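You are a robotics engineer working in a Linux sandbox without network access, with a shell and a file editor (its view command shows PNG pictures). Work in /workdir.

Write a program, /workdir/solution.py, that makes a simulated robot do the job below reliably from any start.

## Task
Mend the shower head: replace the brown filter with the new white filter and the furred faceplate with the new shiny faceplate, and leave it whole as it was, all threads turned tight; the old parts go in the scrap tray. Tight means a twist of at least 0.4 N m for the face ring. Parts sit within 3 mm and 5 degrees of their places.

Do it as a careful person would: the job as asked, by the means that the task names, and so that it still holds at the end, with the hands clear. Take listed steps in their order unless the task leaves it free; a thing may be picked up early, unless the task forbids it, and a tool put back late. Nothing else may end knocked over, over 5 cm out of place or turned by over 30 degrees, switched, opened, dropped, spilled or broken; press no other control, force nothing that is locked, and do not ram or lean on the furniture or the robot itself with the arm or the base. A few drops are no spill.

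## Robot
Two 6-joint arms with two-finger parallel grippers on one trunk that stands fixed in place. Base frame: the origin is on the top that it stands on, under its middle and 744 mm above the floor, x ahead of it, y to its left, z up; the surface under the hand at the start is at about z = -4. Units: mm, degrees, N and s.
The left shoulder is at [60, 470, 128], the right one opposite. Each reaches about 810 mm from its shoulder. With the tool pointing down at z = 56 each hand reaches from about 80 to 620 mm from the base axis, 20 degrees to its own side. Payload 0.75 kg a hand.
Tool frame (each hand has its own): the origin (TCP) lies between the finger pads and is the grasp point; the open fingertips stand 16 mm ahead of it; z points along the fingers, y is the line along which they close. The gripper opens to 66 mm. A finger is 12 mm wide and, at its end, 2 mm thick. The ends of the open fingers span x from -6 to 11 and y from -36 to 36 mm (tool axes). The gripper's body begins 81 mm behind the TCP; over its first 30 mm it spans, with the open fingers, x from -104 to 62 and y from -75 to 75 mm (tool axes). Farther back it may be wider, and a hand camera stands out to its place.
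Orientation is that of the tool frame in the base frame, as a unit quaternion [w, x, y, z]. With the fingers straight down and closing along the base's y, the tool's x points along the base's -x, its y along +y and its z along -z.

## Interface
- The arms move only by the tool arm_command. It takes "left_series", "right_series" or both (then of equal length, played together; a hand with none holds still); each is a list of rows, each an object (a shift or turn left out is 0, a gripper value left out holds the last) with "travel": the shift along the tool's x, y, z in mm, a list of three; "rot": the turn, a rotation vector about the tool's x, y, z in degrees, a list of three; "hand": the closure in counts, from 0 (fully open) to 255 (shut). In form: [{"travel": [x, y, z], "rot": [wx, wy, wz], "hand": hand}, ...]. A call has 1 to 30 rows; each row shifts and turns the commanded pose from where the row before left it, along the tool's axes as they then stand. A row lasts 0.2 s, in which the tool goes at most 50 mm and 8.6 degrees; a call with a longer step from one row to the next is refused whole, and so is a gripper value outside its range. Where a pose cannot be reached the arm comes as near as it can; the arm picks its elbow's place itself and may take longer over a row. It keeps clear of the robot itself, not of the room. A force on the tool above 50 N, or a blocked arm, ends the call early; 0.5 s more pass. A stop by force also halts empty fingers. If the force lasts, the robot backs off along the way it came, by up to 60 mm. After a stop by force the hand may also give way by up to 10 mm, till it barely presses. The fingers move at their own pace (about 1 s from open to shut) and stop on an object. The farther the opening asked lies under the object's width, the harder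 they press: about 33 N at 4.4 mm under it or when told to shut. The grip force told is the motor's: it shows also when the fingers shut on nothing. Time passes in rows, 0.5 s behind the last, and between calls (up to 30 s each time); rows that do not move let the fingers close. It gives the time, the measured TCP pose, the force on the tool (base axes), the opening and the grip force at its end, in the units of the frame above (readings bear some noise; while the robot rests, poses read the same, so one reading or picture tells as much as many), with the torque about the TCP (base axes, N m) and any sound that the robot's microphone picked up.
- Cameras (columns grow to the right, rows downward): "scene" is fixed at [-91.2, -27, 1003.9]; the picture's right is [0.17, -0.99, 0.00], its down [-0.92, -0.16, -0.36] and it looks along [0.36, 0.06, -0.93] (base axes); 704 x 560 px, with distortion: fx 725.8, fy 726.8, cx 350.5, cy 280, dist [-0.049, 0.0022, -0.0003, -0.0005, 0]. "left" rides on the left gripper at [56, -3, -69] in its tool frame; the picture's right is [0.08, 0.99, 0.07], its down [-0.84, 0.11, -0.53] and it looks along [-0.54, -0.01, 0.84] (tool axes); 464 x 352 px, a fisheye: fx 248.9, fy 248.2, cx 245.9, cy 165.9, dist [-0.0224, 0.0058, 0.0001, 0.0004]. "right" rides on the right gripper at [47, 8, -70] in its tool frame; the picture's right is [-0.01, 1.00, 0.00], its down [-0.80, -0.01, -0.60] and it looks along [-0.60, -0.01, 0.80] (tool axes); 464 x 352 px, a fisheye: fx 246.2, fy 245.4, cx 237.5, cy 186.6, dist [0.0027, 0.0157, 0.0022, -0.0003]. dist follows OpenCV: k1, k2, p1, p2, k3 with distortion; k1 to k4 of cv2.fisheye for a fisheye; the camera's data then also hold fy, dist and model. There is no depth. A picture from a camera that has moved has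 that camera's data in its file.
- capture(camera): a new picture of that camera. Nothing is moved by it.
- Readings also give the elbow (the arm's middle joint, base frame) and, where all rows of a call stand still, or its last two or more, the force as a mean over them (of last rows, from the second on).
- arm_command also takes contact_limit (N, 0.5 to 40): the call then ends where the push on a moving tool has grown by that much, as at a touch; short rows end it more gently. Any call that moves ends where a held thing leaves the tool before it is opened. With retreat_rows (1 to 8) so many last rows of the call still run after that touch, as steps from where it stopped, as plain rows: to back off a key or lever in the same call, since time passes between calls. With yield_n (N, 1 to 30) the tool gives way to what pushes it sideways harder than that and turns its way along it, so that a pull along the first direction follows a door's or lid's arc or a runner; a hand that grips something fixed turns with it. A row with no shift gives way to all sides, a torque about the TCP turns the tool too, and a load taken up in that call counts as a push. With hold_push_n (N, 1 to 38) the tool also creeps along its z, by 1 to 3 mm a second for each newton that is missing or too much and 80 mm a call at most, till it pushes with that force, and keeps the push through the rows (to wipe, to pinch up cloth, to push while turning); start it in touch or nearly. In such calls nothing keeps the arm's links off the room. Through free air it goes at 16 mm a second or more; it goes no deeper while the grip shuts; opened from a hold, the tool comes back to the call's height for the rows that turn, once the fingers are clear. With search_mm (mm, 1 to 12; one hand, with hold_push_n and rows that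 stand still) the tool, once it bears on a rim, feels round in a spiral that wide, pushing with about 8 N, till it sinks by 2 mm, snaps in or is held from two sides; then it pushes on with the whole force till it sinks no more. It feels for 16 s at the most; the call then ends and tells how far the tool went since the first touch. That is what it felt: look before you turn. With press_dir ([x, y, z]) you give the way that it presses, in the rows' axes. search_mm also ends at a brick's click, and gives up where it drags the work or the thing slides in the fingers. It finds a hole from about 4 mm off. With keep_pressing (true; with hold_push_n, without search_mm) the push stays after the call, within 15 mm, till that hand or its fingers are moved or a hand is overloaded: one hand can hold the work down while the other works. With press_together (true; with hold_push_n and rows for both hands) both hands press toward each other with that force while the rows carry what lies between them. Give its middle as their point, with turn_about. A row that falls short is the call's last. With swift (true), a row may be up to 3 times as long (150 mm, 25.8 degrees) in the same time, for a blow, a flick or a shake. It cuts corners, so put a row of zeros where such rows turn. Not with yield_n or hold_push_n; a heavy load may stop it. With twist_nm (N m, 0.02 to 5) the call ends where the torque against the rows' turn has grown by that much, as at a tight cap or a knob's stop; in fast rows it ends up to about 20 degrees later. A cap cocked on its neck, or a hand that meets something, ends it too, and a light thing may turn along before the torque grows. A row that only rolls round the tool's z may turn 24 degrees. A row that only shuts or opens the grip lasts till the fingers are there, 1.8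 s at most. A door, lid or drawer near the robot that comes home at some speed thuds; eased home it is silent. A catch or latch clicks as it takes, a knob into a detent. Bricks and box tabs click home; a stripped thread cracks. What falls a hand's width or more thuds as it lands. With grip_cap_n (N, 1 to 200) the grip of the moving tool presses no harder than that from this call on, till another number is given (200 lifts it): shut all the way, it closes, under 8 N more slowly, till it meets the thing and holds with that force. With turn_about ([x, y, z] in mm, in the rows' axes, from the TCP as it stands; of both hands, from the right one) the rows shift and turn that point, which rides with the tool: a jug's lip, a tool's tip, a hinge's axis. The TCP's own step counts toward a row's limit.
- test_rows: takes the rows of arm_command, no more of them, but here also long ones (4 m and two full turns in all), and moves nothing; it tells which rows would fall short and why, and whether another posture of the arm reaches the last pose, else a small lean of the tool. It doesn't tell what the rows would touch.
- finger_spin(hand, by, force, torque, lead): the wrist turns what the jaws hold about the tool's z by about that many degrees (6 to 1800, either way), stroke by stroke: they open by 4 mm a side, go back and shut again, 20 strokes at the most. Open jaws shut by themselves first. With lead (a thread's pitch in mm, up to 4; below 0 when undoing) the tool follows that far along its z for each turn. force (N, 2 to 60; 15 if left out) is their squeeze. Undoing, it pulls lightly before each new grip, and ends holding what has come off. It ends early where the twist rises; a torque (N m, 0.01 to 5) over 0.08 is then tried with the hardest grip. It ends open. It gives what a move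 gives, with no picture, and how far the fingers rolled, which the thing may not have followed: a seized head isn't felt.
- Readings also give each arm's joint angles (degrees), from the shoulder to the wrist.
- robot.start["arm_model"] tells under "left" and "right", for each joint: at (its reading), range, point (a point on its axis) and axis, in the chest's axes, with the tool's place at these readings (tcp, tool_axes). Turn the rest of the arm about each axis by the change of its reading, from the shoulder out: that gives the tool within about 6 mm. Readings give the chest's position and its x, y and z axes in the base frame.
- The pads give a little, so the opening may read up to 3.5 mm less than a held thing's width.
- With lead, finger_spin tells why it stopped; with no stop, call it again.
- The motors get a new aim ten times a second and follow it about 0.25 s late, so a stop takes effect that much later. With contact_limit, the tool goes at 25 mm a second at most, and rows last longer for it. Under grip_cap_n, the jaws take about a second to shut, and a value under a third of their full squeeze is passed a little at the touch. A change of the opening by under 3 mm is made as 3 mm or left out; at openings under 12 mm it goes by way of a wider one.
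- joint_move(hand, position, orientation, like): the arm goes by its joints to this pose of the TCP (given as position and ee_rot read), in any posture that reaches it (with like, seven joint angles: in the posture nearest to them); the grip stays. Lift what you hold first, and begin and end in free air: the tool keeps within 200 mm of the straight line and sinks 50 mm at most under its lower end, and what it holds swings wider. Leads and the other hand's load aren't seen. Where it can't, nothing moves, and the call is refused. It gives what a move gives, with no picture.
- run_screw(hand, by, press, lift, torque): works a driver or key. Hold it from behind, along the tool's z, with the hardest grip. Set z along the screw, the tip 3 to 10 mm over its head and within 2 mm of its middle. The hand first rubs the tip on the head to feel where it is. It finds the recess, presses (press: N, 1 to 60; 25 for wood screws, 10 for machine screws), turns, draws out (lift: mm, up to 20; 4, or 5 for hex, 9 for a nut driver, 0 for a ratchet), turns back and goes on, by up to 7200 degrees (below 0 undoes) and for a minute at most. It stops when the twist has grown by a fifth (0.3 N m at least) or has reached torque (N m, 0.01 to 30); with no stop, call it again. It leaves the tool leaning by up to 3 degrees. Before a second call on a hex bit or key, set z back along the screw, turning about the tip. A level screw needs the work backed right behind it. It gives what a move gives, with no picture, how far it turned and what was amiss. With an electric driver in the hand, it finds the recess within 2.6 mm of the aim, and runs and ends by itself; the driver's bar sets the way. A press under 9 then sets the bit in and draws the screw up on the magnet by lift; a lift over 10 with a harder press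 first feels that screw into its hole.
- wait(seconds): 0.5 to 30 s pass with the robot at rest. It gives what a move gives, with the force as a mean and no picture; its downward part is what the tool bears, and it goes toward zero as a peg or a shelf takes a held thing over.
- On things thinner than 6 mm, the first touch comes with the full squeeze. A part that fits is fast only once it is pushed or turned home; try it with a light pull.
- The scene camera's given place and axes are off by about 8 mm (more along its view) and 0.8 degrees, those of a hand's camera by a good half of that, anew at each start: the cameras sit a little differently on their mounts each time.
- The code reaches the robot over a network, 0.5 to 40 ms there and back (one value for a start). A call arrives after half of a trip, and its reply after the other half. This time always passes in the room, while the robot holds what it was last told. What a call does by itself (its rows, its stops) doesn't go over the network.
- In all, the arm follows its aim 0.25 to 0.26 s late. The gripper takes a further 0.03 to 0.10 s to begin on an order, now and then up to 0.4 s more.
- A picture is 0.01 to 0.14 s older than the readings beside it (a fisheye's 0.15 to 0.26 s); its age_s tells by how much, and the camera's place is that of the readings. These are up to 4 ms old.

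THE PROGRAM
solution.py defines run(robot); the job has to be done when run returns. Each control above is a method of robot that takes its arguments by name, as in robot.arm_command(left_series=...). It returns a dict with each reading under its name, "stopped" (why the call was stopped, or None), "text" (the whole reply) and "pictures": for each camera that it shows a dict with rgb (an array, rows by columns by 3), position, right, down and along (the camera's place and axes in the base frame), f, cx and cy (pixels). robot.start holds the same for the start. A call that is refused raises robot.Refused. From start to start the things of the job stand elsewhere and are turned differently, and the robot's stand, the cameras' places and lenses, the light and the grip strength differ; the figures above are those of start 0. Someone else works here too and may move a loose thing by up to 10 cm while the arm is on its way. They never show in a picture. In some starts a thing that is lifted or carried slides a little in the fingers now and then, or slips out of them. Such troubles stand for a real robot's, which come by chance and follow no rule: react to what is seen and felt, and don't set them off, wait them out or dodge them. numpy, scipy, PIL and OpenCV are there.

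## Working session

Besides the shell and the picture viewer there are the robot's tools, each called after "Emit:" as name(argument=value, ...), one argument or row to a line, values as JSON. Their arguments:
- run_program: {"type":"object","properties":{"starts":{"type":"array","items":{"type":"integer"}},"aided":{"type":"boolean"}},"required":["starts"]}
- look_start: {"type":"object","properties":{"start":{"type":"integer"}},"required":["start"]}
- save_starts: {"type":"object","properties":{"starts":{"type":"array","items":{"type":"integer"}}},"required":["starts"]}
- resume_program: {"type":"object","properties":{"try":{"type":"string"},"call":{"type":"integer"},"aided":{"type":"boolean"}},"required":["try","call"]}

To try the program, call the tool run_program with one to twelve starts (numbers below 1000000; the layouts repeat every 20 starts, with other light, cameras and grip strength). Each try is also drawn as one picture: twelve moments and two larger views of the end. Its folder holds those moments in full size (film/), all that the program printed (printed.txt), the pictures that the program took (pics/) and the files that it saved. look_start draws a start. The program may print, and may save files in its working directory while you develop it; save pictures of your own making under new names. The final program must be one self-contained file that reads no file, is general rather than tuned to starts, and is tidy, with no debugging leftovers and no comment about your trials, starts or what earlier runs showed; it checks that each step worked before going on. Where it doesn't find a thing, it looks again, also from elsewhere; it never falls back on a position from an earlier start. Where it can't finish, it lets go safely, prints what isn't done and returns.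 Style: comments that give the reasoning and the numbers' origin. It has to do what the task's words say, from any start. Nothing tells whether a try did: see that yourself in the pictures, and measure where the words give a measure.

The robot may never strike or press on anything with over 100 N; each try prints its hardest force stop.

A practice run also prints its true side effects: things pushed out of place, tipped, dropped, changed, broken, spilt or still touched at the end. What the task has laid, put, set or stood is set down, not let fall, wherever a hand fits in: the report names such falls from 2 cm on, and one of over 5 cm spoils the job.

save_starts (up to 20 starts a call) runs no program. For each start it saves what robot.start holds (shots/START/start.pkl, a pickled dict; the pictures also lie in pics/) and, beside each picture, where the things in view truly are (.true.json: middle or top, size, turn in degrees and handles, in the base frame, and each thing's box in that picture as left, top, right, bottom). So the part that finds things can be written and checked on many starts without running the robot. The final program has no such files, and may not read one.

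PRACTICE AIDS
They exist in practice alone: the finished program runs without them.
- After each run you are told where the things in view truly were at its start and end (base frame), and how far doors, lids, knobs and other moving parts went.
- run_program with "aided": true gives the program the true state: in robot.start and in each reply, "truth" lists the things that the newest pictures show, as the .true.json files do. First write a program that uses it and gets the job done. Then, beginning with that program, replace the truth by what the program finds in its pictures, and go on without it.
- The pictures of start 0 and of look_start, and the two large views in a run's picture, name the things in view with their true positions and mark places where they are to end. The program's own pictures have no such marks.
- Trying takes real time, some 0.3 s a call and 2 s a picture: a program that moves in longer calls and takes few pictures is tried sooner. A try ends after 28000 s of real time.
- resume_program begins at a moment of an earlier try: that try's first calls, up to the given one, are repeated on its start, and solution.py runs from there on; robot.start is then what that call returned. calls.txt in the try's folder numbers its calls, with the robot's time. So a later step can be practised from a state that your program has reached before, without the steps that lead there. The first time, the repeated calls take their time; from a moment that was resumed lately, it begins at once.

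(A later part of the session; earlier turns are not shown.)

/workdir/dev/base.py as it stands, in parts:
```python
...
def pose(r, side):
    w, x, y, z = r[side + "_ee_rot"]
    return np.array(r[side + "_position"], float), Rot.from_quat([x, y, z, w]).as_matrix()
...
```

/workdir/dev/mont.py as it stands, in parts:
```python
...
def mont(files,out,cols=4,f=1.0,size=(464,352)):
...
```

View /workdir/v/a.png

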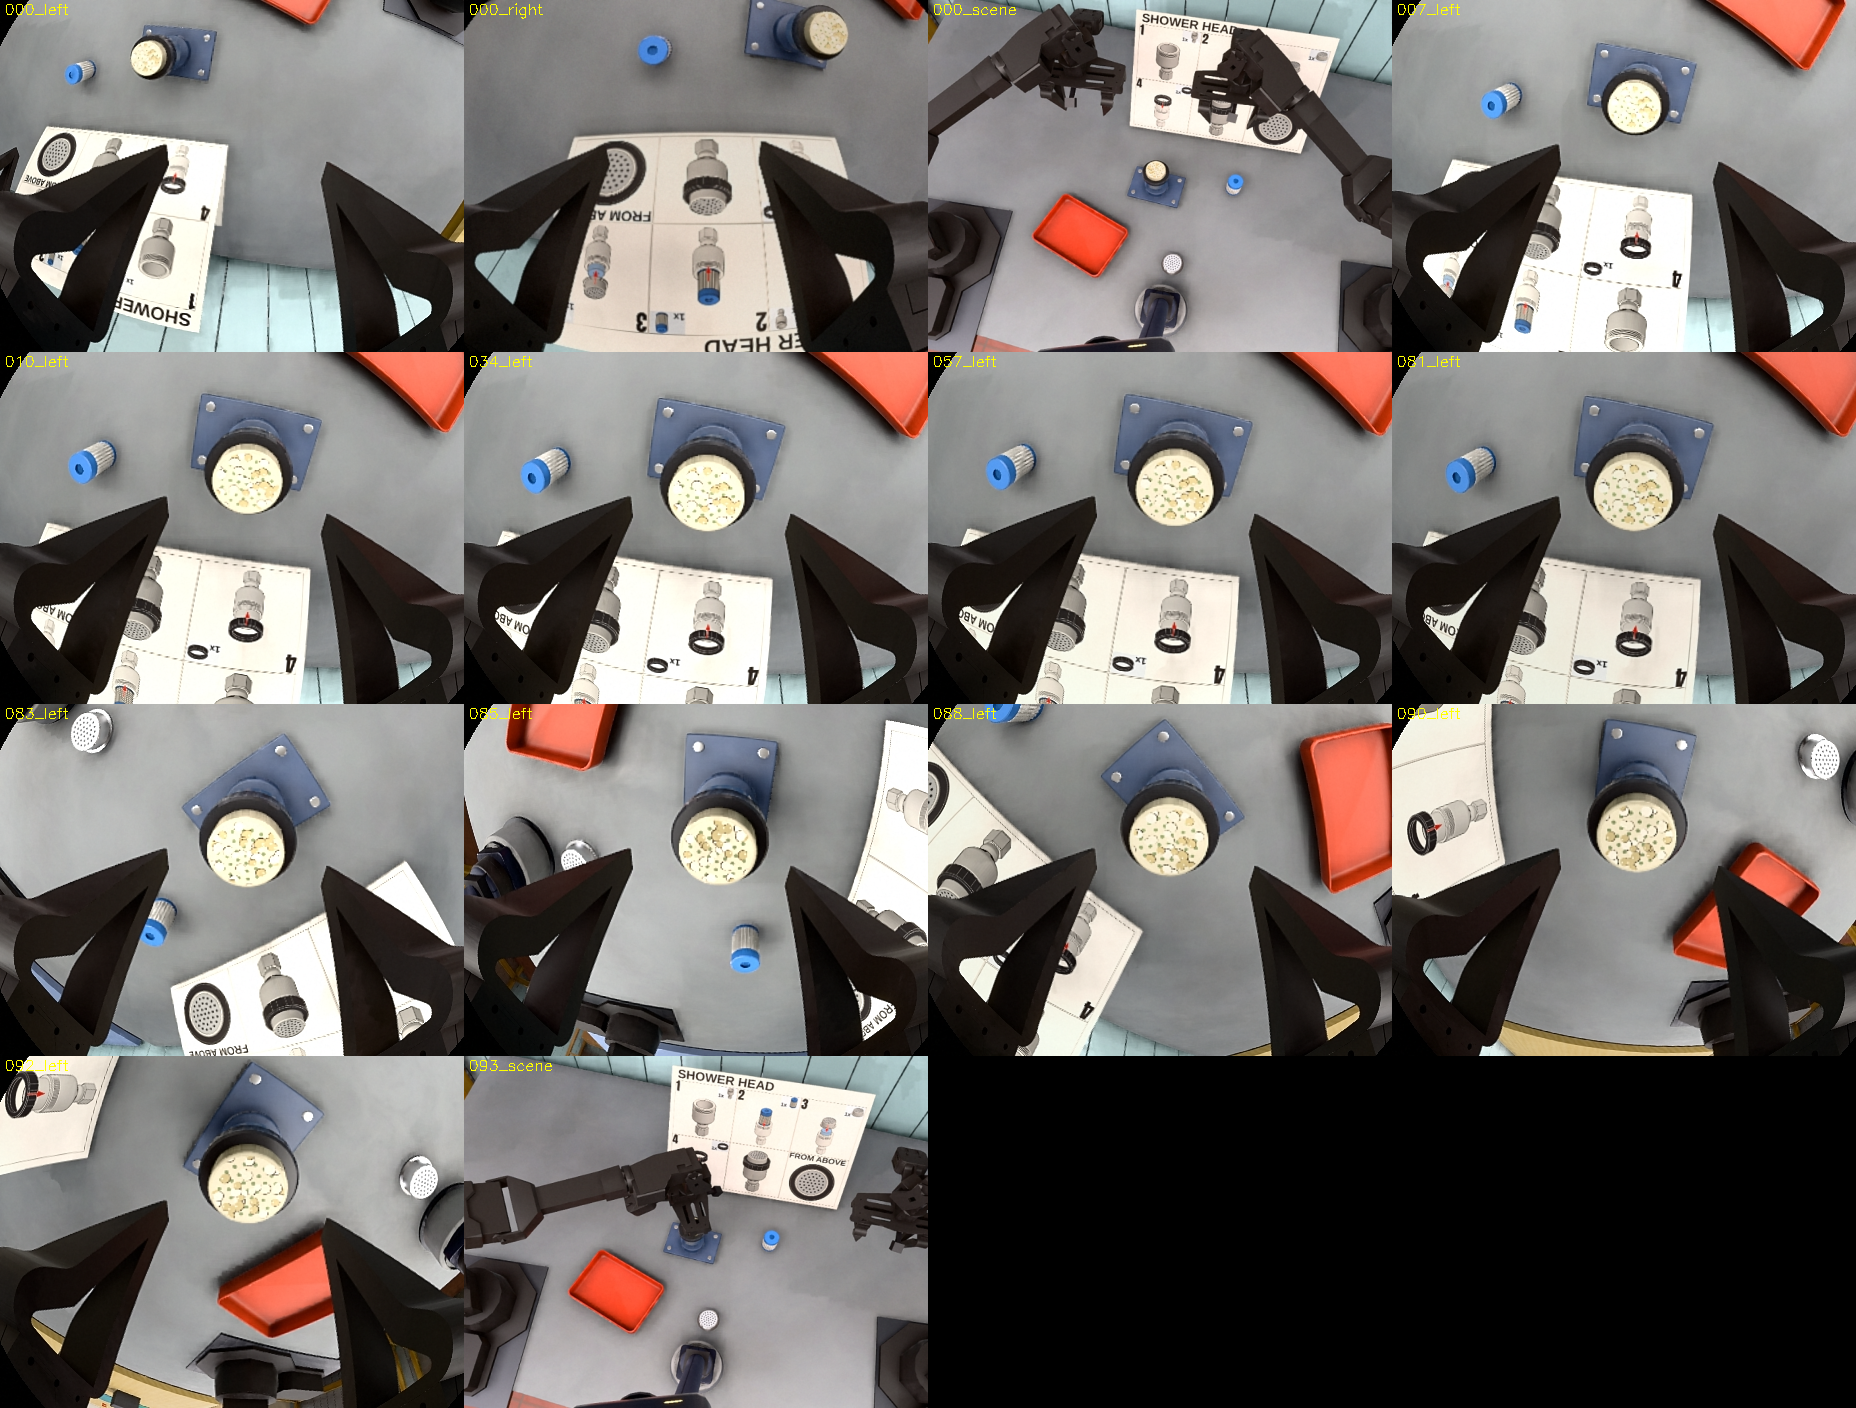

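```bash
cd /workdir; cat > dev/kin.py <<'EOF'
import numpy as np
from scipy.spatial.transform import Rotation as Rot
def rv(R): return np.degrees(Rot.from_matrix(R).as_rotvec())
def ro(v): return Rot.from_rotvec(np.radians(v)).as_matrix()
class Kin:
    J = [0, 1, 3, 4, 5, 6]
    def __init__(s, start, side):
        m = start['arm_model'][side]
        s.at = np.array(m['at'])[s.J]
        s.pt = np.array(m['point'])[s.J] + [0, 0, 128]
        s.ax = np.array(m['axis'])[s.J]; s.ax /= np.linalg.norm(s.ax, axis=1)[:, None]
        s.tcp = np.array(m['tcp']) + [0, 0, 128]
        s.R = Rot.from_matrix(np.array(m['tool_axes']).T).as_matrix()
    def fk(s, q, jac=False):
        R, t = np.eye(3), np.zeros(3); A, P = [], []
        for a, p, d in zip(s.ax, s.pt, q - s.at):
            A.append(R @ a); P.append(R @ p + t)
            Rj = ro(a * d); t = t + R @ (p - Rj @ p); R = R @ Rj
        p = R @ s.tcp + t
        if jac: return p, R @ s.R, np.vstack([np.radians(np.cross(A, p - np.array(P))).T, np.array(A).T])
        return p, R @ s.R
    def ik(s, p, R, q):
        q = np.array(q, float)
        for i in range(30):
            p0, R0, J = s.fk(q, True)
            e = np.r_[p - p0, rv(R @ R0.T)]
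            if np.abs(e).max() < 1e-4: break
            q += np.clip(np.linalg.solve(J, e), -15, 15)
        return q
EOF
cat > /tmp/a.py <<'EOF'
import sys; sys.path.insert(0,'/workdir/dev')
from base import *; from kin import *
st=pickle.load(open('shots/0/start.pkl','rb')); K=Kin(st,'left')
print(K.R, pose(st,'left')[1])
for e in pickle.load(open('runs/002_start0/log.pkl','rb')):
    if e['side']!='left' or e['tag']=='snap': continue
    q=np.array(e['r']['left_joint angles'])[K.J]; p,R=pose(e['r'],'left')
    qc=K.ik(e['cp'],e['cR'],q); qm=K.ik(p,R,q)
    print(e['tag'],q,'err',(qc-q).round(1),'fk',(K.fk(q)[0]-p).round(1))
EOF
python3 /tmp/a.py | awk 'NR<60 || NR>72'
```

```text
[[-1.    0.   -0.01]
 [ 0.    1.    0.02]
 [ 0.01  0.02 -1.  ]] [[-1.    0.   -0.01]
 [ 0.    1.    0.02]
 [ 0.01  0.02 -1.  ]]
zero [ 49.9   7.4  67.3   0.  106.6  49.6] err [ 0.   0.1 -0.1 -0.   0.   0. ] fk [0.  0.2 0.2]
zero [ 49.9   7.4  67.3   0.  106.6  49.6] err [ 0.   0.1 -0.1 -0.   0.   0. ] fk [0.  0.2 0.2]
zero [ 49.9   7.4  67.3   0.  106.6  49.6] err [ 0.   0.1 -0.1 -0.   0.   0. ] fk [0.  0.2 0.2]
go [62.4 22.6 61.3 -0.1 96.6 62.2] err [-0.1  0.1 -0.3  0.1 -0.3  0. ] fk [-0.2 -0.   0.3]
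zero [62.4 22.6 61.3 -0.1 96.3 62.2] err [-0.1  0.1 -0.3  0.1  0.   0. ] fk [-0.2 -0.1  0. ]
go [62.4 22.6 72.2 -0.1 85.1 62.2] err [-0.1 -0.   0.5  0.1 -0.3  0. ] fk [-0.2 -0.1 -0.2]
ax0+1 [62.4 22.6 72.5 -0.1 84.9 62.2] err [-0.3  0.1 -0.   0.1 -0.  -0.1] fk [-0.3 -0.  -0.1]
ax0+1 [62.2 22.6 72.5 -0.1 85.  62.2] err [-0.2  0.3 -0.3  0.1 -0.1 -0.3] fk [-0.1 -0.1  0.6]
ax0+1 [62.  22.7 72.5 -0.1 85.  62.1] err [-0.2  0.3 -0.5  0.1  0.  -0.4] fk [ 0.3 -0.1  0.7]
ax0+1 [61.9 22.9 72.2 -0.1 85.1 62. ] err [-0.3  0.3 -0.5  0.1  0.  -0.4] fk [-0.1 -0.3  0.3]
ax0+1 [61.7 23.1 71.9 -0.1 85.3 61.8] err [-0.2  0.2 -0.4  0.1 -0.1 -0.4] fk [ 0.1  0.1 -0.1]
ax0+1 [61.6 23.4 71.5 -0.1 85.4 61.7] err [-0.3  0.1 -0.2  0.1 -0.1 -0.4] fk [-0.   0.  -0.5]
ax0-1 [61.6 23.4 71.5 -0.1 85.4 61.7] err [-0.1 -0.1 -0.   0.1 -0.2 -0.3] fk [-0.   0.1 -0.5]
ax0-1 [61.6 23.4 71.5 -0.1 85.3 61.7] err [ 0.  -0.2  0.2  0.1 -0.2 -0.1] fk [-0.1  0.2 -0.5]
ax0-1 [61.6 23.4 71.5 -0.1 85.2 61.7] err [ 0.2 -0.4  0.5  0.1 -0.2  0. ] fk [-0.2  0.1 -0.4]
ax0-1 [61.6 23.4 71.5 -0.1 85.2 61.7] err [ 0.4 -0.5  0.7  0.1 -0.3  0.2] fk [-0.2 -0.  -0.3]
ax0-1 [61.8 23.4 71.6 -0.1 85.1 61.7] err [ 0.3 -0.7  0.9  0.1 -0.2  0.4] fk [-0.4 -0.4  0.1]
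ax0-1 [61.9 23.4 71.9 -0.1 85.  61.9] err [ 0.4 -0.8  0.8  0.1 -0.2  0.3] fk [ 0.4 -0.1 -0.1]
ax0-1 [62.  23.4 72.1 -0.1 85.  61.9] err [ 0.4 -1.   0.8  0.1 -0.3  0.5] fk [-0.4  0.4 -0.3]
ax0-1 [62.1 23.4 72.3 -0.1 85.  62.1] err [ 0.5 -1.1  0.8  0.1 -0.4  0.4] fk [ 0.3  0.1 -0. ]
ax0-1 [62.4 23.4 72.5 -0.1 84.9 62.3] err [ 0.4 -1.3  0.9  0.1 -0.4  0.4] fk [-0.1  0.2 -0.3]
ax0-1 [62.6 23.2 72.8 -0.1 84.8 62.6] err [ 0.3 -1.2  0.8  0.1 -0.4  0.3] fk [ 0.4 -0.  -0.2]
ax0+1 [62.7 23.2 72.8 -0.1 84.8 62.6] err [ 0.1 -1.1  0.6  0.1 -0.3  0.1] fk [-0.1 -0.3 -0.2]
ax0+1 [62.7 23.2 72.8 -0.1 84.8 62.6] err [-0.1 -0.9  0.3  0.1 -0.2 -0.1] fk [-0.1 -0.3 -0.2]
ax0+1 [62.7 23.2 72.8 -0.1 84.9 62.6] err [-0.3 -0.8  0.1  0.1 -0.2 -0.2] fk [-0.  -0.3 -0.2]
ax0+1 [62.5 23.2 72.7 -0.1 85.1 62.6] err [-0.2 -0.6 -0.   0.1 -0.3 -0.4] fk [ 0.4  0.3 -0.2]
ax1+1 [62.5 23.2 72.7 -0.1 84.9 62.5] err [-0.3 -0.9  0.4  0.1 -0.3 -0.4] fk [-0.2 -0.1 -0.3]
ax1+1 [62.4 23.1 73.2 -0.1 84.6 62.5] err [-0.3 -1.1  0.4  0.1 -0.1 -0.5] fk [ 0.3  0.6 -0.1]
ax1+1 [62.3 23.  73.3 -0.1 84.5 62.4] err [-0.3 -1.3  0.7  0.1 -0.2 -0.4] fk [-0.4 -0.1  0.2]
ax1+1 [62.2 22.7 73.7 -0.1 84.4 62.3] err [-0.3 -1.2  0.7  0.1 -0.3 -0.4] fk [0.1 0.  0.2]
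ax1+1 [62.2 22.4 74.3 -0.1 84.1 62.3] err [-0.4 -1.2  0.6  0.1 -0.1 -0.5] fk [ 0.   0.2 -0.4]
ax1+1 [62.1 22.1 74.8 -0.1 83.9 62.2] err [-0.3 -1.2  0.5  0.1 -0.1 -0.5] fk [ 0.   0.1 -0.4]
ax1-1 [62.1 22.1 74.8 -0.1 83.9 62.2] err [-0.3 -0.9  0.1  0.1  0.1 -0.4] fk [ 0.  -0.1 -0.1]
ax1-1 [62.1 22.1 74.8 -0.1 84.2 62.2] err [-0.2 -0.6 -0.4  0.1 -0.1 -0.3] fk [0.  0.1 0. ]
ax1-1 [62.1 22.1 74.4 -0.1 84.4 62.2] err [-0.1 -0.4 -0.4  0.1 -0.1 -0.2] fk [ 0.1  0.2 -0.2]
ax1-1 [62.1 22.1 74.  -0.1 84.6 62.2] err [ 0.  -0.1 -0.4  0.1 -0.1 -0.2] fk [-0.2  0.  -0. ]
ax1-1 [62.1 22.1 73.7 -0.1 84.7 62.2] err [ 0.1  0.2 -0.6  0.1 -0.1 -0.1] fk [-0.3  0.1 -0.1]
ax1-1 [62.1 22.3 73.3 -0.1 84.8 62.2] err [ 0.2  0.3 -0.6  0.1 -0.   0. ] fk [-0.   0.1 -0.1]
ax1-1 [62.1 22.5 73.  -0.1 84.8 62.2] err [ 0.3  0.4 -0.8  0.1  0.1  0.1] fk [ 0.2 -0.1  0. ]
ax1-1 [62.1 22.8 72.3 -0.1 85.1 62.2] err [ 0.3  0.3 -0.5  0.1 -0.   0.2] fk [0.1 0.3 0.5]
ax1-1 [62.3 23.1 72.  -0.1 85.2 62.2] err [ 0.2  0.3 -0.7  0.1  0.1  0.3] fk [-0.2 -0.1 -0.1]
ax1-1 [62.3 23.6 71.3 -0.1 85.4 62.3] err [ 0.3  0.1 -0.4  0.1  0.   0.3] fk [0.3 0.  0. ]
ax1+1 [62.3 23.6 71.2 -0.1 85.4 62.3] err [ 0.2 -0.2  0.1  0.1 -0.1  0.2] fk [ 0.5 -0.2  0.6]
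ax1+1 [62.3 23.6 71.2 -0.1 85.3 62.3] err [ 0.1 -0.5  0.6  0.1 -0.2  0.1] fk [ 0.4 -0.2  0.6]
ax1+1 [62.3 23.6 71.6 -0.1 85.3 62.3] err [ 0.1 -0.7  0.6  0.1 -0.4  0. ] fk [0.2 0.4 0.2]
ax1+1 [62.3 23.6 72.1 -0.1 85.  62.3] err [-0.  -1.   0.6  0.1 -0.2 -0.1] fk [0.5 0.2 0.2]
ax2+1 [62.3 23.6 72.1 -0.1 85.1 62.3] err [-0.  -1.1  0.3  0.1 -0.1 -0.1] fk [0.4 0.3 0.2]
ax2+1 [62.3 23.6 72.1 -0.1 85.4 62.3] err [-0.  -1.1  0.1  0.1 -0.1 -0.1] fk [0.3 0.  0.5]
ax2+1 [62.3 23.6 72.1 -0.1 85.6 62.3] err [-0.  -1.1 -0.2  0.1 -0.  -0.1] fk [0.1 0.1 0.3]
ax2+1 [62.3 23.6 72.1 -0.1 85.9 62.3] err [-0.  -1.1 -0.4  0.1 -0.  -0.1] fk [ 0.4 -0.  -0.3]
ax2+1 [62.3 23.5 71.9 -0.1 86.3 62.3] err [-0.  -1.1 -0.5  0.1 -0.2 -0.1] fk [0.3 0.5 0.2]
ax2+1 [62.3 23.5 71.8 -0.1 86.4 62.3] err [-0.  -1.1 -0.6  0.1  0.  -0.1] fk [0.4 0.3 0.3]
ax2-1 [62.3 23.5 71.8 -0.1 86.4 62.3] err [-0.  -1.1 -0.4  0.1 -0.3 -0.1] fk [ 0.3 -0.  -0.1]
ax2-1 [62.3 23.5 71.8 -0.1 86.1 62.3] err [-0.  -1.  -0.1  0.1 -0.2 -0.1] fk [ 0.3 -0.   0.2]
go [ 62.3  23.5  72.8  -0.3  85.1 -36.9] err [-0.  -0.9 -0.1  0.3 -0.3 -0.9] fk [ 0.2 -0.2 -0.3]
go [ 62.3  23.5  72.7  -0.2  85.1 101.9] err [-0.  -0.9  0.   0.2 -0.4  0.3] fk [ 0.1  0.4 -0.4]
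go [ 62.3  23.5  72.7  -0.1  84.8 151.7] err [-0.  -1.   0.   0.1 -0.1  0.5] fk [ 0.2 -0.  -0.5]
go [ 62.3  23.4  72.7  -0.2  84.7 174.9] err [-0.  -0.9  0.   0.2 -0.  17.3] fk [0.2 0.  0.3]
```

```bash
cd /workdir; cat > dev/crop.py <<'EOF'
import sys,cv2,numpy as np
# crop.py zoom w h cols file:cx:cy ...
f,w,h,cols=float(sys.argv[1]),int(sys.argv[2]),int(sys.argv[3]),int(sys.argv[4])
ims=[]
for a in sys.argv[5:]:
    p,x,y=a.split(':'); im=cv2.imread(p)
    c=cv2.getRectSubPix(im,(w,h),(float(x)+.5*(1-w%2),float(y)+.5*(1-h%2)))
    ims.append(cv2.resize(c,None,fx=f,fy=f,interpolation=cv2.INTER_CUBIC))
while len(ims)%cols: ims.append(np.zeros_like(ims[0]))
cv2.imwrite('/workdir/v/a.png',np.vstack([np.hstack(ims[i:i+cols]) for i in range(0,len(ims),cols)]))
EOF
P=runs/002_start0/pics; python3 dev/crop.py 4 220 190 2 $P/083_left.png:250:110 $P/090_left.png:340:100
```

```text
(no output)
```

View /workdir/v/a.png

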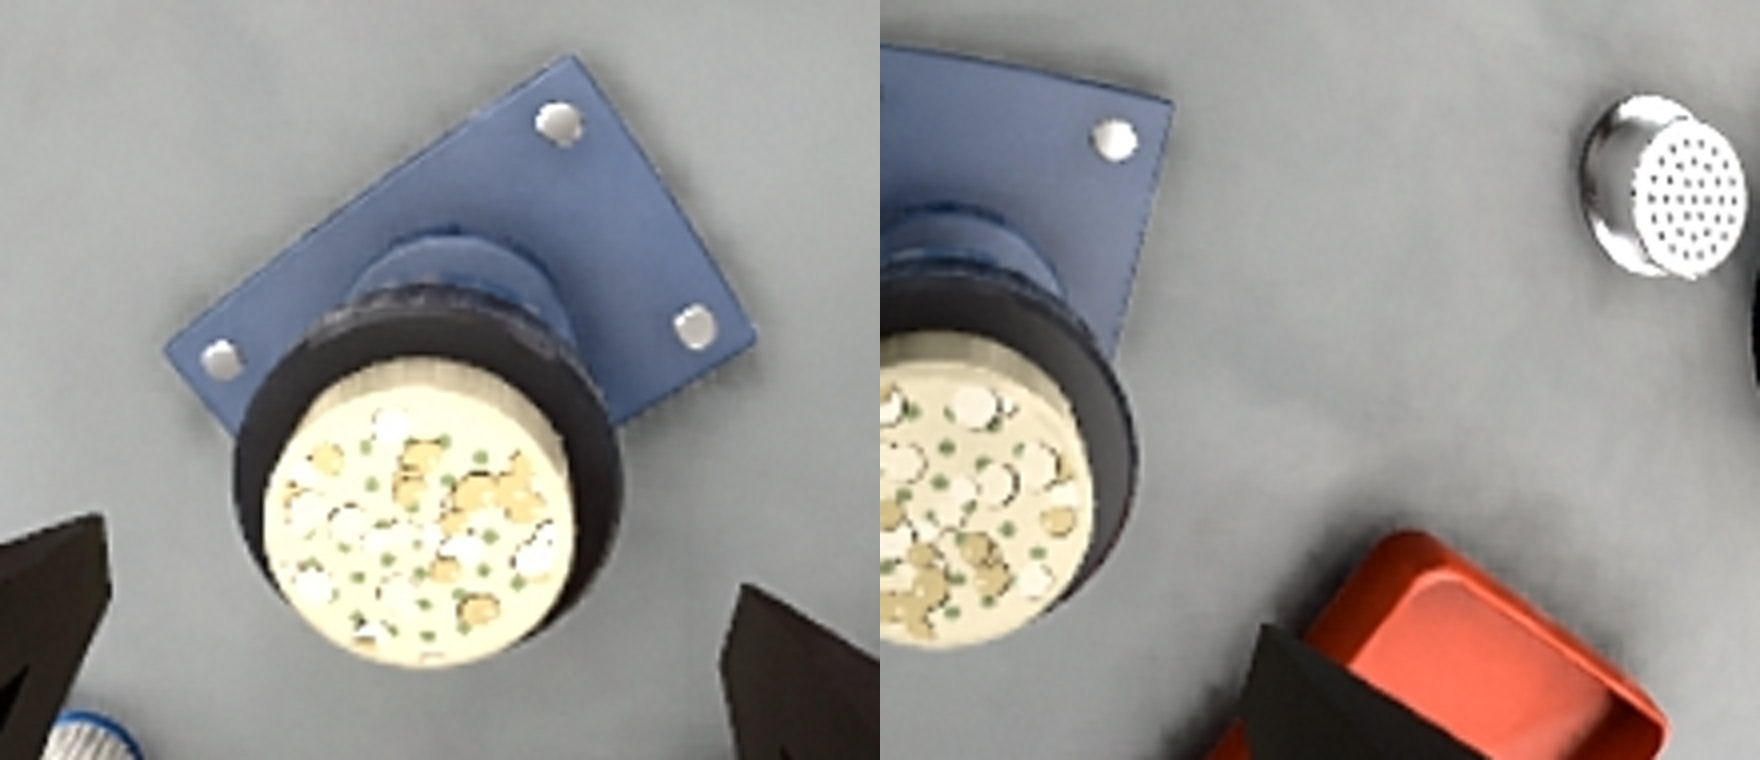

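```bash
cd /workdir; cat > dev/vis0.py <<'EOF'
import cv2, numpy as np
from scipy import ndimage
from scipy.spatial.transform import Rotation as Rot
def rv(R): return np.degrees(cv2.Rodrigues(np.ascontiguousarray(R))[0].ravel())
def ro(v): return cv2.Rodrigues(np.radians(np.asarray(v, float)))[0]
def frame(R=np.eye(3), t=(0, 0, 0)):
    T = np.eye(4); T[:3, :3] = R; T[:3, 3] = t; return T
inv = np.linalg.inv
def app(T, P): return np.asarray(P) @ T[:3, :3].T + T[:3, 3]
def nudge(x): return frame(ro(x[3:6]), x[:3])
def gap(T): return np.r_[T[:3, 3], rv(T[:3, :3])]
class View:
    def __init__(s, pic):
        s.pic = pic
        s.rgb = np.asarray(pic['rgb'], np.float32)
        s.T = frame(Rot.from_matrix(np.array([pic['right'], pic['down'], pic['along']]).T).as_matrix(), pic['position'])
        s.f = np.array([pic['f'], pic.get('fy', pic['f'])]); s.c = np.array([pic['cx'], pic['cy']])
        s.k = np.array(pic.get('dist', np.zeros(5)), float); s.fish = pic.get('model') == 'fisheye'
        px = s.rgb.reshape(-1, 3)[::7]
        ok = (px.min(1) > 50) & (px.max(1) < 200) & (np.ptp(px, axis=1) < .25 * px.max(1))
        s.grey = np.median(px[ok], 0)
        n = s.rgb / s.grey
        s.n = n
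        s.lum = n.mean(2)
        s.blue = (n[..., 2] - n[..., 0]) / (n[..., 2] + n[..., 0] + .2)
        s.maps = dict(blue=np.clip(s.blue / .2, 0, 1), screw=-np.clip(s.blue / .2, 0, 1), dark=np.clip((.7 - n.max(2)) / .3, 0, 1),
                      cream=np.clip((n[..., 0] - .6) / .8, 0, 1) * .5 + .5 * np.clip(-s.blue / .06, 0, 1), cap=np.clip(s.blue / .4, 0, 1))
    def pix(s, P):
        x, y, z = np.moveaxis(np.asarray(P, float), -1, 0); k = s.k
        if s.fish:
            r = np.hypot(x, y) + 1e-9; t = np.arctan2(r, z); t2 = t * t
            g = t * (1 + t2 * (k[0] + t2 * (k[1] + t2 * (k[2] + t2 * k[3])))) / r
            u, v = x * g, y * g
        else:
            z = np.maximum(z, 1e-3); x, y = x / z, y / z; r2 = np.minimum(x * x + y * y, 4)
            g = 1 + r2 * (k[0] + r2 * (k[1] + r2 * k[4]))
            u = x * g + 2 * k[2] * x * y + k[3] * (r2 + 2 * x * x); v = y * g + k[2] * (r2 + 2 * y * y) + 2 * k[3] * x * y
        return np.stack([u, v], -1) * s.f + s.c
def sample(img, uv):
    return cv2.remap(img, uv[..., 0].astype(np.float32), uv[..., 1].astype(np.float32), cv2.INTER_CUBIC, borderMode=cv2.BORDER_REPLICATE)
def outline(eye, r, z0, z1, n=48, c=(0, 0), m=4):
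    a = np.arange(n) * 2 * np.pi / n; e = eye[:2] - c
    N = np.c_[np.cos(a), np.sin(a), np.zeros(n)]
    z = np.where(N[:, :2] @ e > r, z0, z1)
    P = np.c_[N[:, :2] * r + c, z]; Tn = np.c_[-N[:, 1], N[:, 0], np.zeros(n)]
    if m:
        d = np.hypot(*e); al = np.arccos(min(1, r / d)); ph = np.arctan2(e[1], e[0])
        for sg in (-1, 1):
            b = ph + sg * al; zz = z0 + (z1 - z0) * (np.arange(m) + .5) / m
            P = np.vstack([P, np.c_[np.full(m, c[0] + r * np.cos(b)), np.full(m, c[1] + r * np.sin(b)), zz]])
            Tn = np.vstack([Tn, np.tile([0, 0, sg], (m, 1))])
    return P, Tn
def circle(r, z, n=48, c=(0, 0)):
    a = np.arange(n) * 2 * np.pi / n
    return np.c_[c[0] + r * np.cos(a), c[1] + r * np.sin(a), np.full(n, z)], np.c_[-np.sin(a), np.cos(a), np.zeros(n)]
def slab(eye, a, b, z0, z1, n=16):
    P, Tn = [], []
    for N, h, w in (((1, 0), a, b), ((0, 1), b, a), ((-1, 0), a, b), ((0, -1), b, a)):
        N = np.array(N); t = np.array([-N[1], N[0]])
        P.append(np.c_[N * h + np.outer(np.linspace(-.92, .92, n) * w, t), np.full(n, z0 if eye[:2] @ N > h else z1)]); Tn.append(np.tile([*t, 0], (n, 1)))
    return np.vstack(P), np.vstack(Tn)
def hidden(P, eye, r, z0, z1):
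    d = eye - P; dz = np.where(np.abs(d[:, 2]) < 1e-6, 1e-6, d[:, 2])
    ta, tb = (z0 - P[:, 2]) / dz, (z1 - P[:, 2]) / dz
    lo, hi = np.maximum(np.minimum(ta, tb), 0), np.minimum(np.maximum(ta, tb), 1)
    t = np.clip(-(P[:, :2] * d[:, :2]).sum(1) / ((d[:, :2] ** 2).sum(1) + 1e-9), lo, hi)
    return (hi > lo + 1e-4) & (np.hypot(*(P[:, :2] + t[:, None] * d[:, :2]).T) < r)
def find_edges(v, uv, nrm, kinds, reach):
    st = .5; o = np.arange(-reach - 1, reach + 1.01, st)
    g = uv[:, None] + nrm[:, None] * o[None, :, None]
    col = sample(v.n, g)
    mag = np.linalg.norm(ndimage.gaussian_filter1d(col, 1.4, axis=1, order=1, mode='nearest'), axis=2) / st
    sc = mag.copy()
    for k in set(kinds):
        if k in v.maps:
            i = kinds == k
            d = -ndimage.gaussian_filter1d(sample(v.maps[k].astype(np.float32), g[i]), 3, axis=1, order=1, mode='nearest') / st
            sc[i] = np.sqrt(np.clip(d, 0, None) * mag[i])
    sc2 = sc * np.exp(-.5 * (o / (1.2 * reach)) ** 2)
    pk = np.zeros_like(sc, bool); pk[:, 1:-1] = (sc[:, 1:-1] >= sc[:, :-2]) & (sc[:, 1:-1] > sc[:, 2:])
    j = np.clip((sc2 * pk).argmax(1), 1, len(o) - 2); i = np.arange(len(j))
    a, b, c = sc[i, j - 1], sc[i, j], sc[i, j + 1]
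    off = o[j] + st * np.clip(.5 * (a - c) / (a - 2 * b + c - 1e-9), -1, 1)
    return uv + nrm * off[:, None], b * pk[i, j]
EOF
cat > dev/fit0.py <<'EOF'
import sys,pickle; sys.path.insert(0,'/workdir/dev')
from vis0 import *
from base import pose
from scipy.optimize import least_squares
def head(D, eye):
    parts=[(slab(eye,D['a'],D['b'],0,D['t']),'blue')]
    for i in (-1,1):
        for j in (-1,1): parts.append((outline(eye,D['sr'],D['t'],D['t']+D['sh'],8,(i*D['sa'],j*D['sb']),0),'screw'))
    parts.append((outline(eye,D['rr'],D['r0'],D['r1']),'dark'))
    parts.append((outline(eye,D['fr'],D['r1'],D['f1']),'cream'))
    P=np.vstack([p[0][0] for p in parts]); Tn=np.vstack([p[0][1] for p in parts]); K=np.concatenate([[p[1]]*len(p[0][0]) for p in parts])
    return P,Tn,K
def vis(D,eye,P,K):
    m=np.where(K=='dark',-.2,1.5); h=hidden(P,eye,D['rr']+m,D['r0'],D['r1'])&(K!='cream')
    h|=hidden(P,eye,D['fr']+np.where(K=='cream',-.2,1.5),D['r1'],D['f1'])
    h|=hidden(P,eye,26,8,D['r0'])&(K!='dark')
    return ~h
def tool(r,side):
    p,R=pose(r,side); return frame(R,p)
def measure(v,T,D,reach,model=head,visf=vis,mask=None):
    eye=inv(T)[:3,3]; P,Tn,K=model(D,eye)
    uv=v.pix(app(T,P)); t=v.pix(app(T,P+.1*Tn))-uv; t/=np.linalg.norm(t,axis=1)[:,None]+1e-12
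    n=np.c_[-t[:,1],t[:,0]]
    H,W=v.lum.shape
    ok=visf(D,eye,P,K)&(uv>3).all(1)&(uv<[W-4,H-4]).all(1)
    if mask is not None: ok&=mask[np.clip(uv[:,1].round().astype(int),0,H-1),np.clip(uv[:,0].round().astype(int),0,W-1)]==0
    e,s=find_edges(v,uv,n,K,reach)
    return e,n,ok&(s>.03),K
def res(v,T,D,m,model=head):
    P,_,_=model(D,inv(T)[:3,3]); e,n,ok,K=m
    return ((v.pix(app(T,P[ok]))-e[ok])*n[ok]).sum(1)
def fingermask(v):
    d=(v.n.max(2)<.4).astype(np.uint8); d=cv2.morphologyEx(d,cv2.MORPH_OPEN,np.ones((3,3)))
    n,l=cv2.connectedComponents(d); ids=set(l[-1])|set(l[:,0])|set(l[:,-1]); ids.discard(0)
    return cv2.dilate(np.isin(l,list(ids)).astype(np.uint8),np.ones((7,7)))
def fit1(v,T0,D,mask,piv=np.array([0,0,100.]),model=head,visf=vis,reaches=(25,14,8,4,2,2)):
    x=np.zeros(6); A=frame(t=piv)
    f=lambda x:T0@A@nudge(x)@inv(A)
    for reach in reaches:
        m=measure(v,f(x),D,reach,model,visf,mask)
        x=least_squares(lambda x:np.r_[res(v,f(x),D,m,model)/(reach/4),x/[20,20,20,4,4,6]],x,loss='cauchy').x
    return f(x),m
def draw(v,T,D,m,model=head,z=3,c=None,w=100):
    P,_,_=model(D,inv(T)[:3,3]); uv=v.pix(app(T,P)); e,n,ok,K=m
    im=cv2.resize(v.rgb[...,::-1].astype(np.uint8),None,fx=z,fy=z,interpolation=cv2.INTER_CUBIC)
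    for a,b in zip(uv[ok],e[ok]):
        cv2.circle(im,tuple(((b+.5)*z).astype(int)),1,(0,0,255),-1);cv2.circle(im,tuple(((a+.5)*z).astype(int)),1,(0,255,0),-1)
    c=uv[ok].mean(0) if c is None else c
    return cv2.getRectSubPix(im,(2*w*z,2*w*z),(float(int(c[0]*z))+.5,float(int(c[1]*z))+.5))
if __name__=='__main__':
    from mont import mont
    log=[e for e in pickle.load(open('runs/002_start0/log.pkl','rb')) if e['tag']=='snap' and 'left' in e['r']['pictures']]
    D=dict(a=38,b=55,t=8,sr=4,sh=1.,sa=28,sb=45,rr=27.6,r0=81,r1=97,fr=20,f1=109.6)
    Tw=frame(ro([0,0,-6]),[278,55,-4])
    V=[View(e['r']['pictures']['left']) for e in log]; mask=fingermask(V[0])
    Ts=[fit1(v,inv(v.T)@Tw,D,mask)[0] for v in V]
    keys=['a','b','sr','sa','sb','fr','rr']
    for it in range(3):
        M=[measure(v,T,D,3 if it==0 else 2,mask=mask) for v,T in zip(V,Ts)]
        def un(x): return dict(D,**{k:D[k]+x[i] for i,k in enumerate(keys)}),[T@nudge(x[len(keys)+6*i:]) for i,T in enumerate(Ts)]
        def F(x):
            D2,T2=un(x); return np.r_[np.concatenate([res(v,T,D2,m) for v,T,m in zip(V,T2,M)])/.3,(D2['rr']-27.6)*30]
        o=least_squares(F,np.zeros(len(keys)+6*len(V)),loss='soft_l1',max_nfev=15); D,Ts=un(o.x); print({k:round(float(a),2) for k,a in D.items()},np.median(np.abs(o.fun))*.3)
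    for v,T,e in zip(V,Ts,log):
        Tt=tool(e['last'],'left'); mount=inv(Tt)@v.T; true=Tw@inv(T)@inv(mount)
        print(np.round(e['last']['left_joint angles']),(true[:3,3]-Tt[:3,3]).round(1),rv(true[:3,:3]@Tt[:3,:3].T).round(2))
    mont([draw(v,T,D,m,w=90) for v,T,m in zip(V,Ts,M)][3:9],'v/a.png',3,1,(540,540))
EOF
python3 dev/fit0.py
```

```text
{'a': 38.59, 'b': 57.17, 't': 8.0, 'sr': 4.3, 'sh': 1.0, 'sa': 27.18, 'sb': 46.08, 'rr': 27.6, 'r0': 81.0, 'r1': 97.0, 'fr': 20.34, 'f1': 109.6} 0.23062396729183368
{'a': 38.64, 'b': 57.82, 't': 8.0, 'sr': 4.5, 'sh': 1.0, 'sa': 27.23, 'sb': 46.59, 'rr': 27.61, 'r0': 81.0, 'r1': 97.0, 'fr': 20.34, 'f1': 109.6} 0.2004321660805852
{'a': 38.65, 'b': 57.83, 't': 8.0, 'sr': 4.54, 'sh': 1.0, 'sa': 27.24, 'sb': 46.61, 'rr': 27.61, 'r0': 81.0, 'r1': 97.0, 'fr': 20.34, 'f1': 109.6} 0.197081197301515
[62. 23.  0. 61. -0. 97. 62.] [-1.6 11.6  2.8] [0.46 2.2  0.63]
[62. 23.  0. 72. -0. 85. 62.] [-1.4  9.5 10.3] [0.25 2.02 0.9 ]
[62. 23.  0. 73. -0. 85. 63.] [-1.9  9.1  2.9] [0.19 2.02 0.85]
[62. 24.  0. 72. -0. 85. 62.] [-1.2  9.1  3.7] [0.08 2.06 0.95]
[62. 24.  0. 73. -0. 85. 62.] [-1.2  9.   3.4] [0.05 2.   0.83]
[62. 23.  0. 73. -0. 85. 13.] [3.6 8.7 3.1] [0.14 1.57 2.26]
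[ 62.  24.   0.  73.  -0.  85. -37.] [6.  2.4 2.8] [-0.71  1.45  2.04]
[ 62.  24.   0.  73.  -0.  85. 102.] [-4.8  6.9  3.4] [-0.22  2.24 -0.33]
[ 62.  24.   0.  73.  -0.  85. 152.] [-6.8  2.4  3.4] [-0.59  2.48  0.  ]
[ 62.  23.   0.  73.  -0.  85. 175.] [-5.9 -0.2  3.2] [-0.61  2.6   1.13]
```

View /workdir/v/a.png

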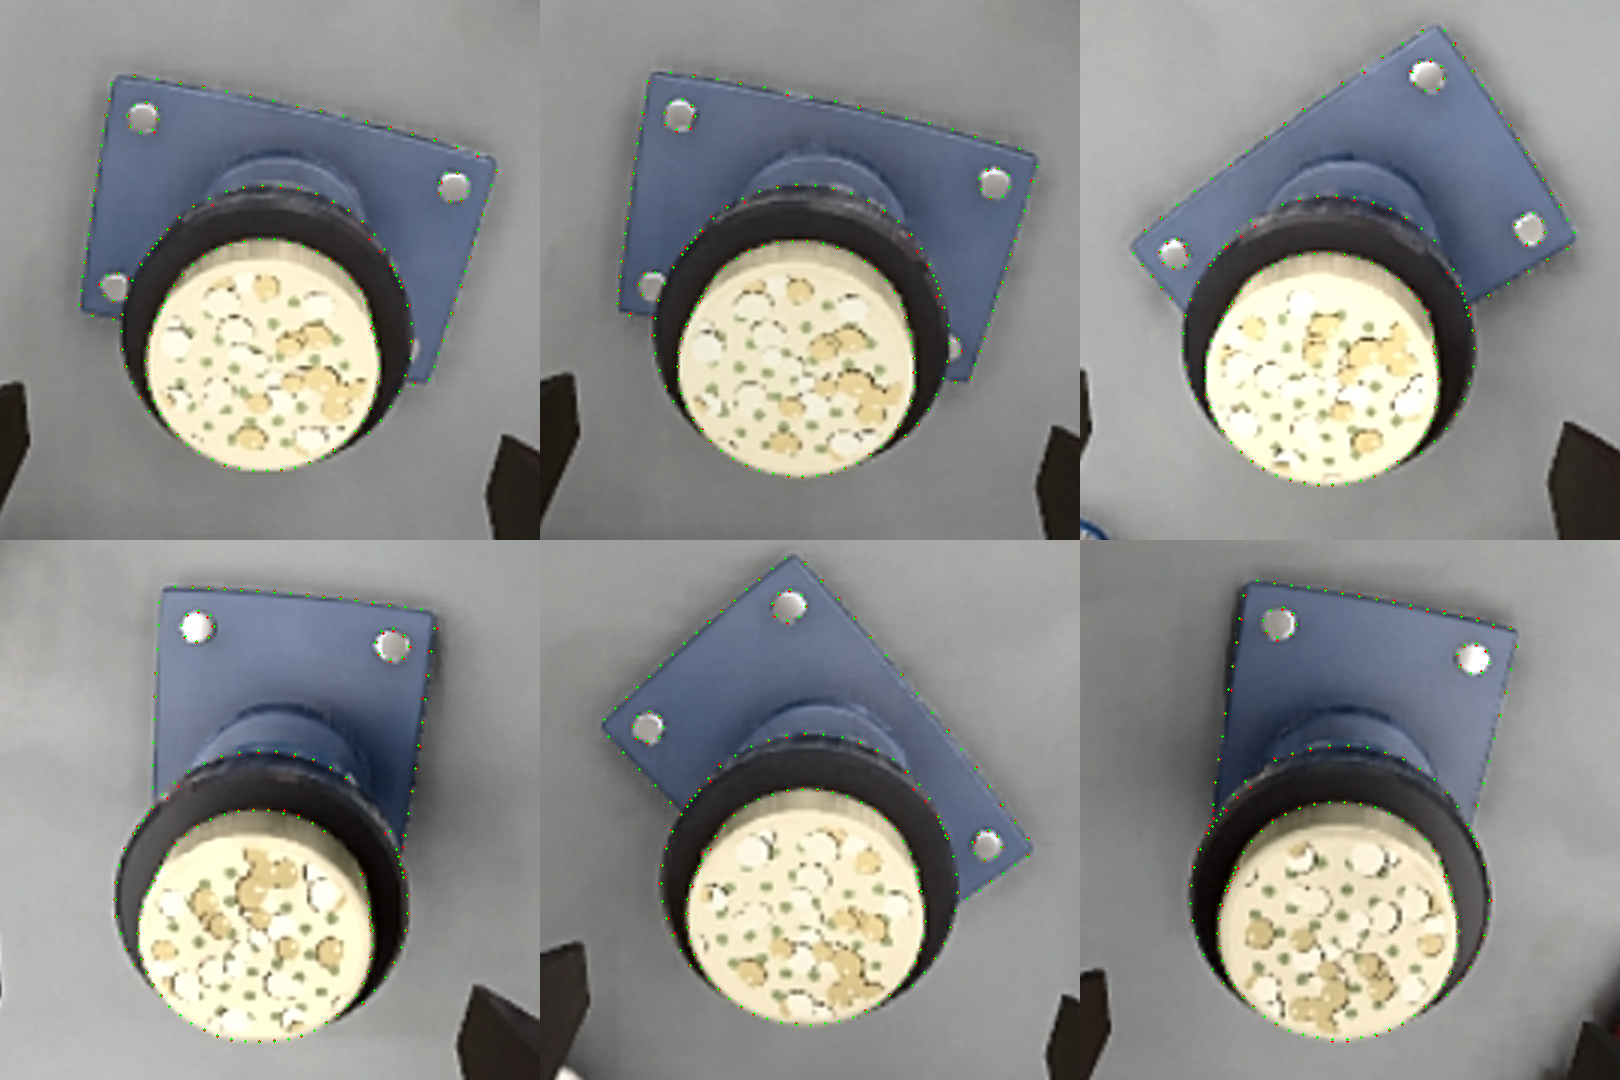

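```bash
cd /workdir; cat > /tmp/a.py <<'EOF'
import sys; sys.path.insert(0,'/workdir/dev')
from base import *; from kin import *
st=pickle.load(open('shots/0/start.pkl','rb')); K=Kin(st,'left')
E,Tq=[],[]
for e in pickle.load(open('runs/002_start0/log.pkl','rb'))[:-4]:
    if e['side']!='left' or e['tag']=='snap': continue
    q=np.array(e['r']['left_joint angles'])[K.J]; p,R=pose(e['r'],'left')
    qc=K.ik(e['cp'],e['cR'],q); qm=K.ik(p,R,q)
    J=K.fk(q,True)[2]
    Tq.append(np.degrees(J[:3]).T@e['r']['left_wrist_force']/1000+J[3:].T@e['r']['left_torque']); E.append(qc-(q+qm)/2)
E,Tq=np.array(E),np.array(Tq)
for j in range(6): print(j,np.polyfit(E[:,j],Tq[:,j],1),np.corrcoef(E[:,j],Tq[:,j])[0,1], Tq[:,j].min(),Tq[:,j].max())
for s in range(20):
    st=pickle.load(open(f'shots/{s}/start.pkl','rb'))
    o=[]
    for side in ('left','right'):
        p,R=pose(st,side); c=st['pictures'][side]
        o+=[R.T@(c['position']-p),R.T@c['along'],c['f'],c['rgb'].shape[:2]]
    if s<10: print(*o)
EOF
python3 /tmp/a.py
```

```text
0 [-0.63 -0.  ] -0.461109257651195 -0.5452829444053928 0.6266719502222198
1 [0.37 0.58] 0.22018242115381853 -1.1016749785548579 2.229784456232474
2 [-4.33  0.36] -0.916296137907588 -3.447819962679891 3.633325753096465
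3 [-0.43  0.01] -0.1389059986086261 -0.3293431105294384 0.2856068005265835
4 [4.5  0.37] 0.44252609692435124 -2.4070431385023556 2.271284786024997
5 [-0.25 -0.02] -0.9151802247746986 -0.1503778245036134 0.1297122861596886
[ 55.75  -4.48 -68.72] [-0.54 -0.01  0.84] 248.9 (352, 464) [ 46.24   7.89 -68.74] [-0.6  -0.01  0.8 ] 246.2 (352, 464)
[ 50.84  -0.25 -70.21] [-0.59 -0.02  0.81] 240.3 (352, 464) [ 47.79   7.27 -65.64] [-0.55 -0.06  0.83] 256.9 (352, 464)
[ 51.49  -0.66 -64.21] [-0.53  0.06  0.85] 249.4 (352, 464) [ 52.85  -2.69 -68.74] [-0.59 -0.02  0.81] 238.1 (352, 464)
[ 53.12  -5.44 -70.07] [-0.58  0.1   0.81] 233.2 (352, 464) [ 46.1    4.17 -69.75] [-0.53  0.    0.85] 242.5 (352, 464)
[ 48.59  -4.88 -64.91] [-0.56  0.1   0.82] 249.5 (352, 464) [ 51.87   8.47 -70.72] [-0.62 -0.08  0.78] 230.3 (352, 464)
[ 51.15   1.87 -66.57] [-0.59  0.08  0.8 ] 252.1 (352, 464) [ 44.43  -2.62 -64.74] [-0.59 -0.03  0.81] 242.5 (352, 464)
[ 46.73  -5.01 -67.14] [-0.6   0.02  0.8 ] 253.5 (352, 464) [ 50.04   4.58 -70.71] [-0.62 -0.07  0.78] 254.6 (352, 464)
[ 52.99  -5.13 -66.06] [-0.59  0.03  0.81] 256.1 (352, 464) [ 51.45   9.4  -64.52] [-0.59  0.02  0.81] 246.7 (352, 464)
[ 53.26  -6.23 -69.29] [-0.52  0.07  0.85] 241.3 (352, 464) [ 46.26   8.33 -69.03] [-0.54 -0.06  0.84] 222.5 (352, 464)
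[ 49.6   -5.5  -64.33] [-0.62  0.1   0.78] 234.7 (352, 464) [ 53.47  -3.8  -67.2 ] [-0.55 -0.09  0.83] 243.4 (352, 464)
```

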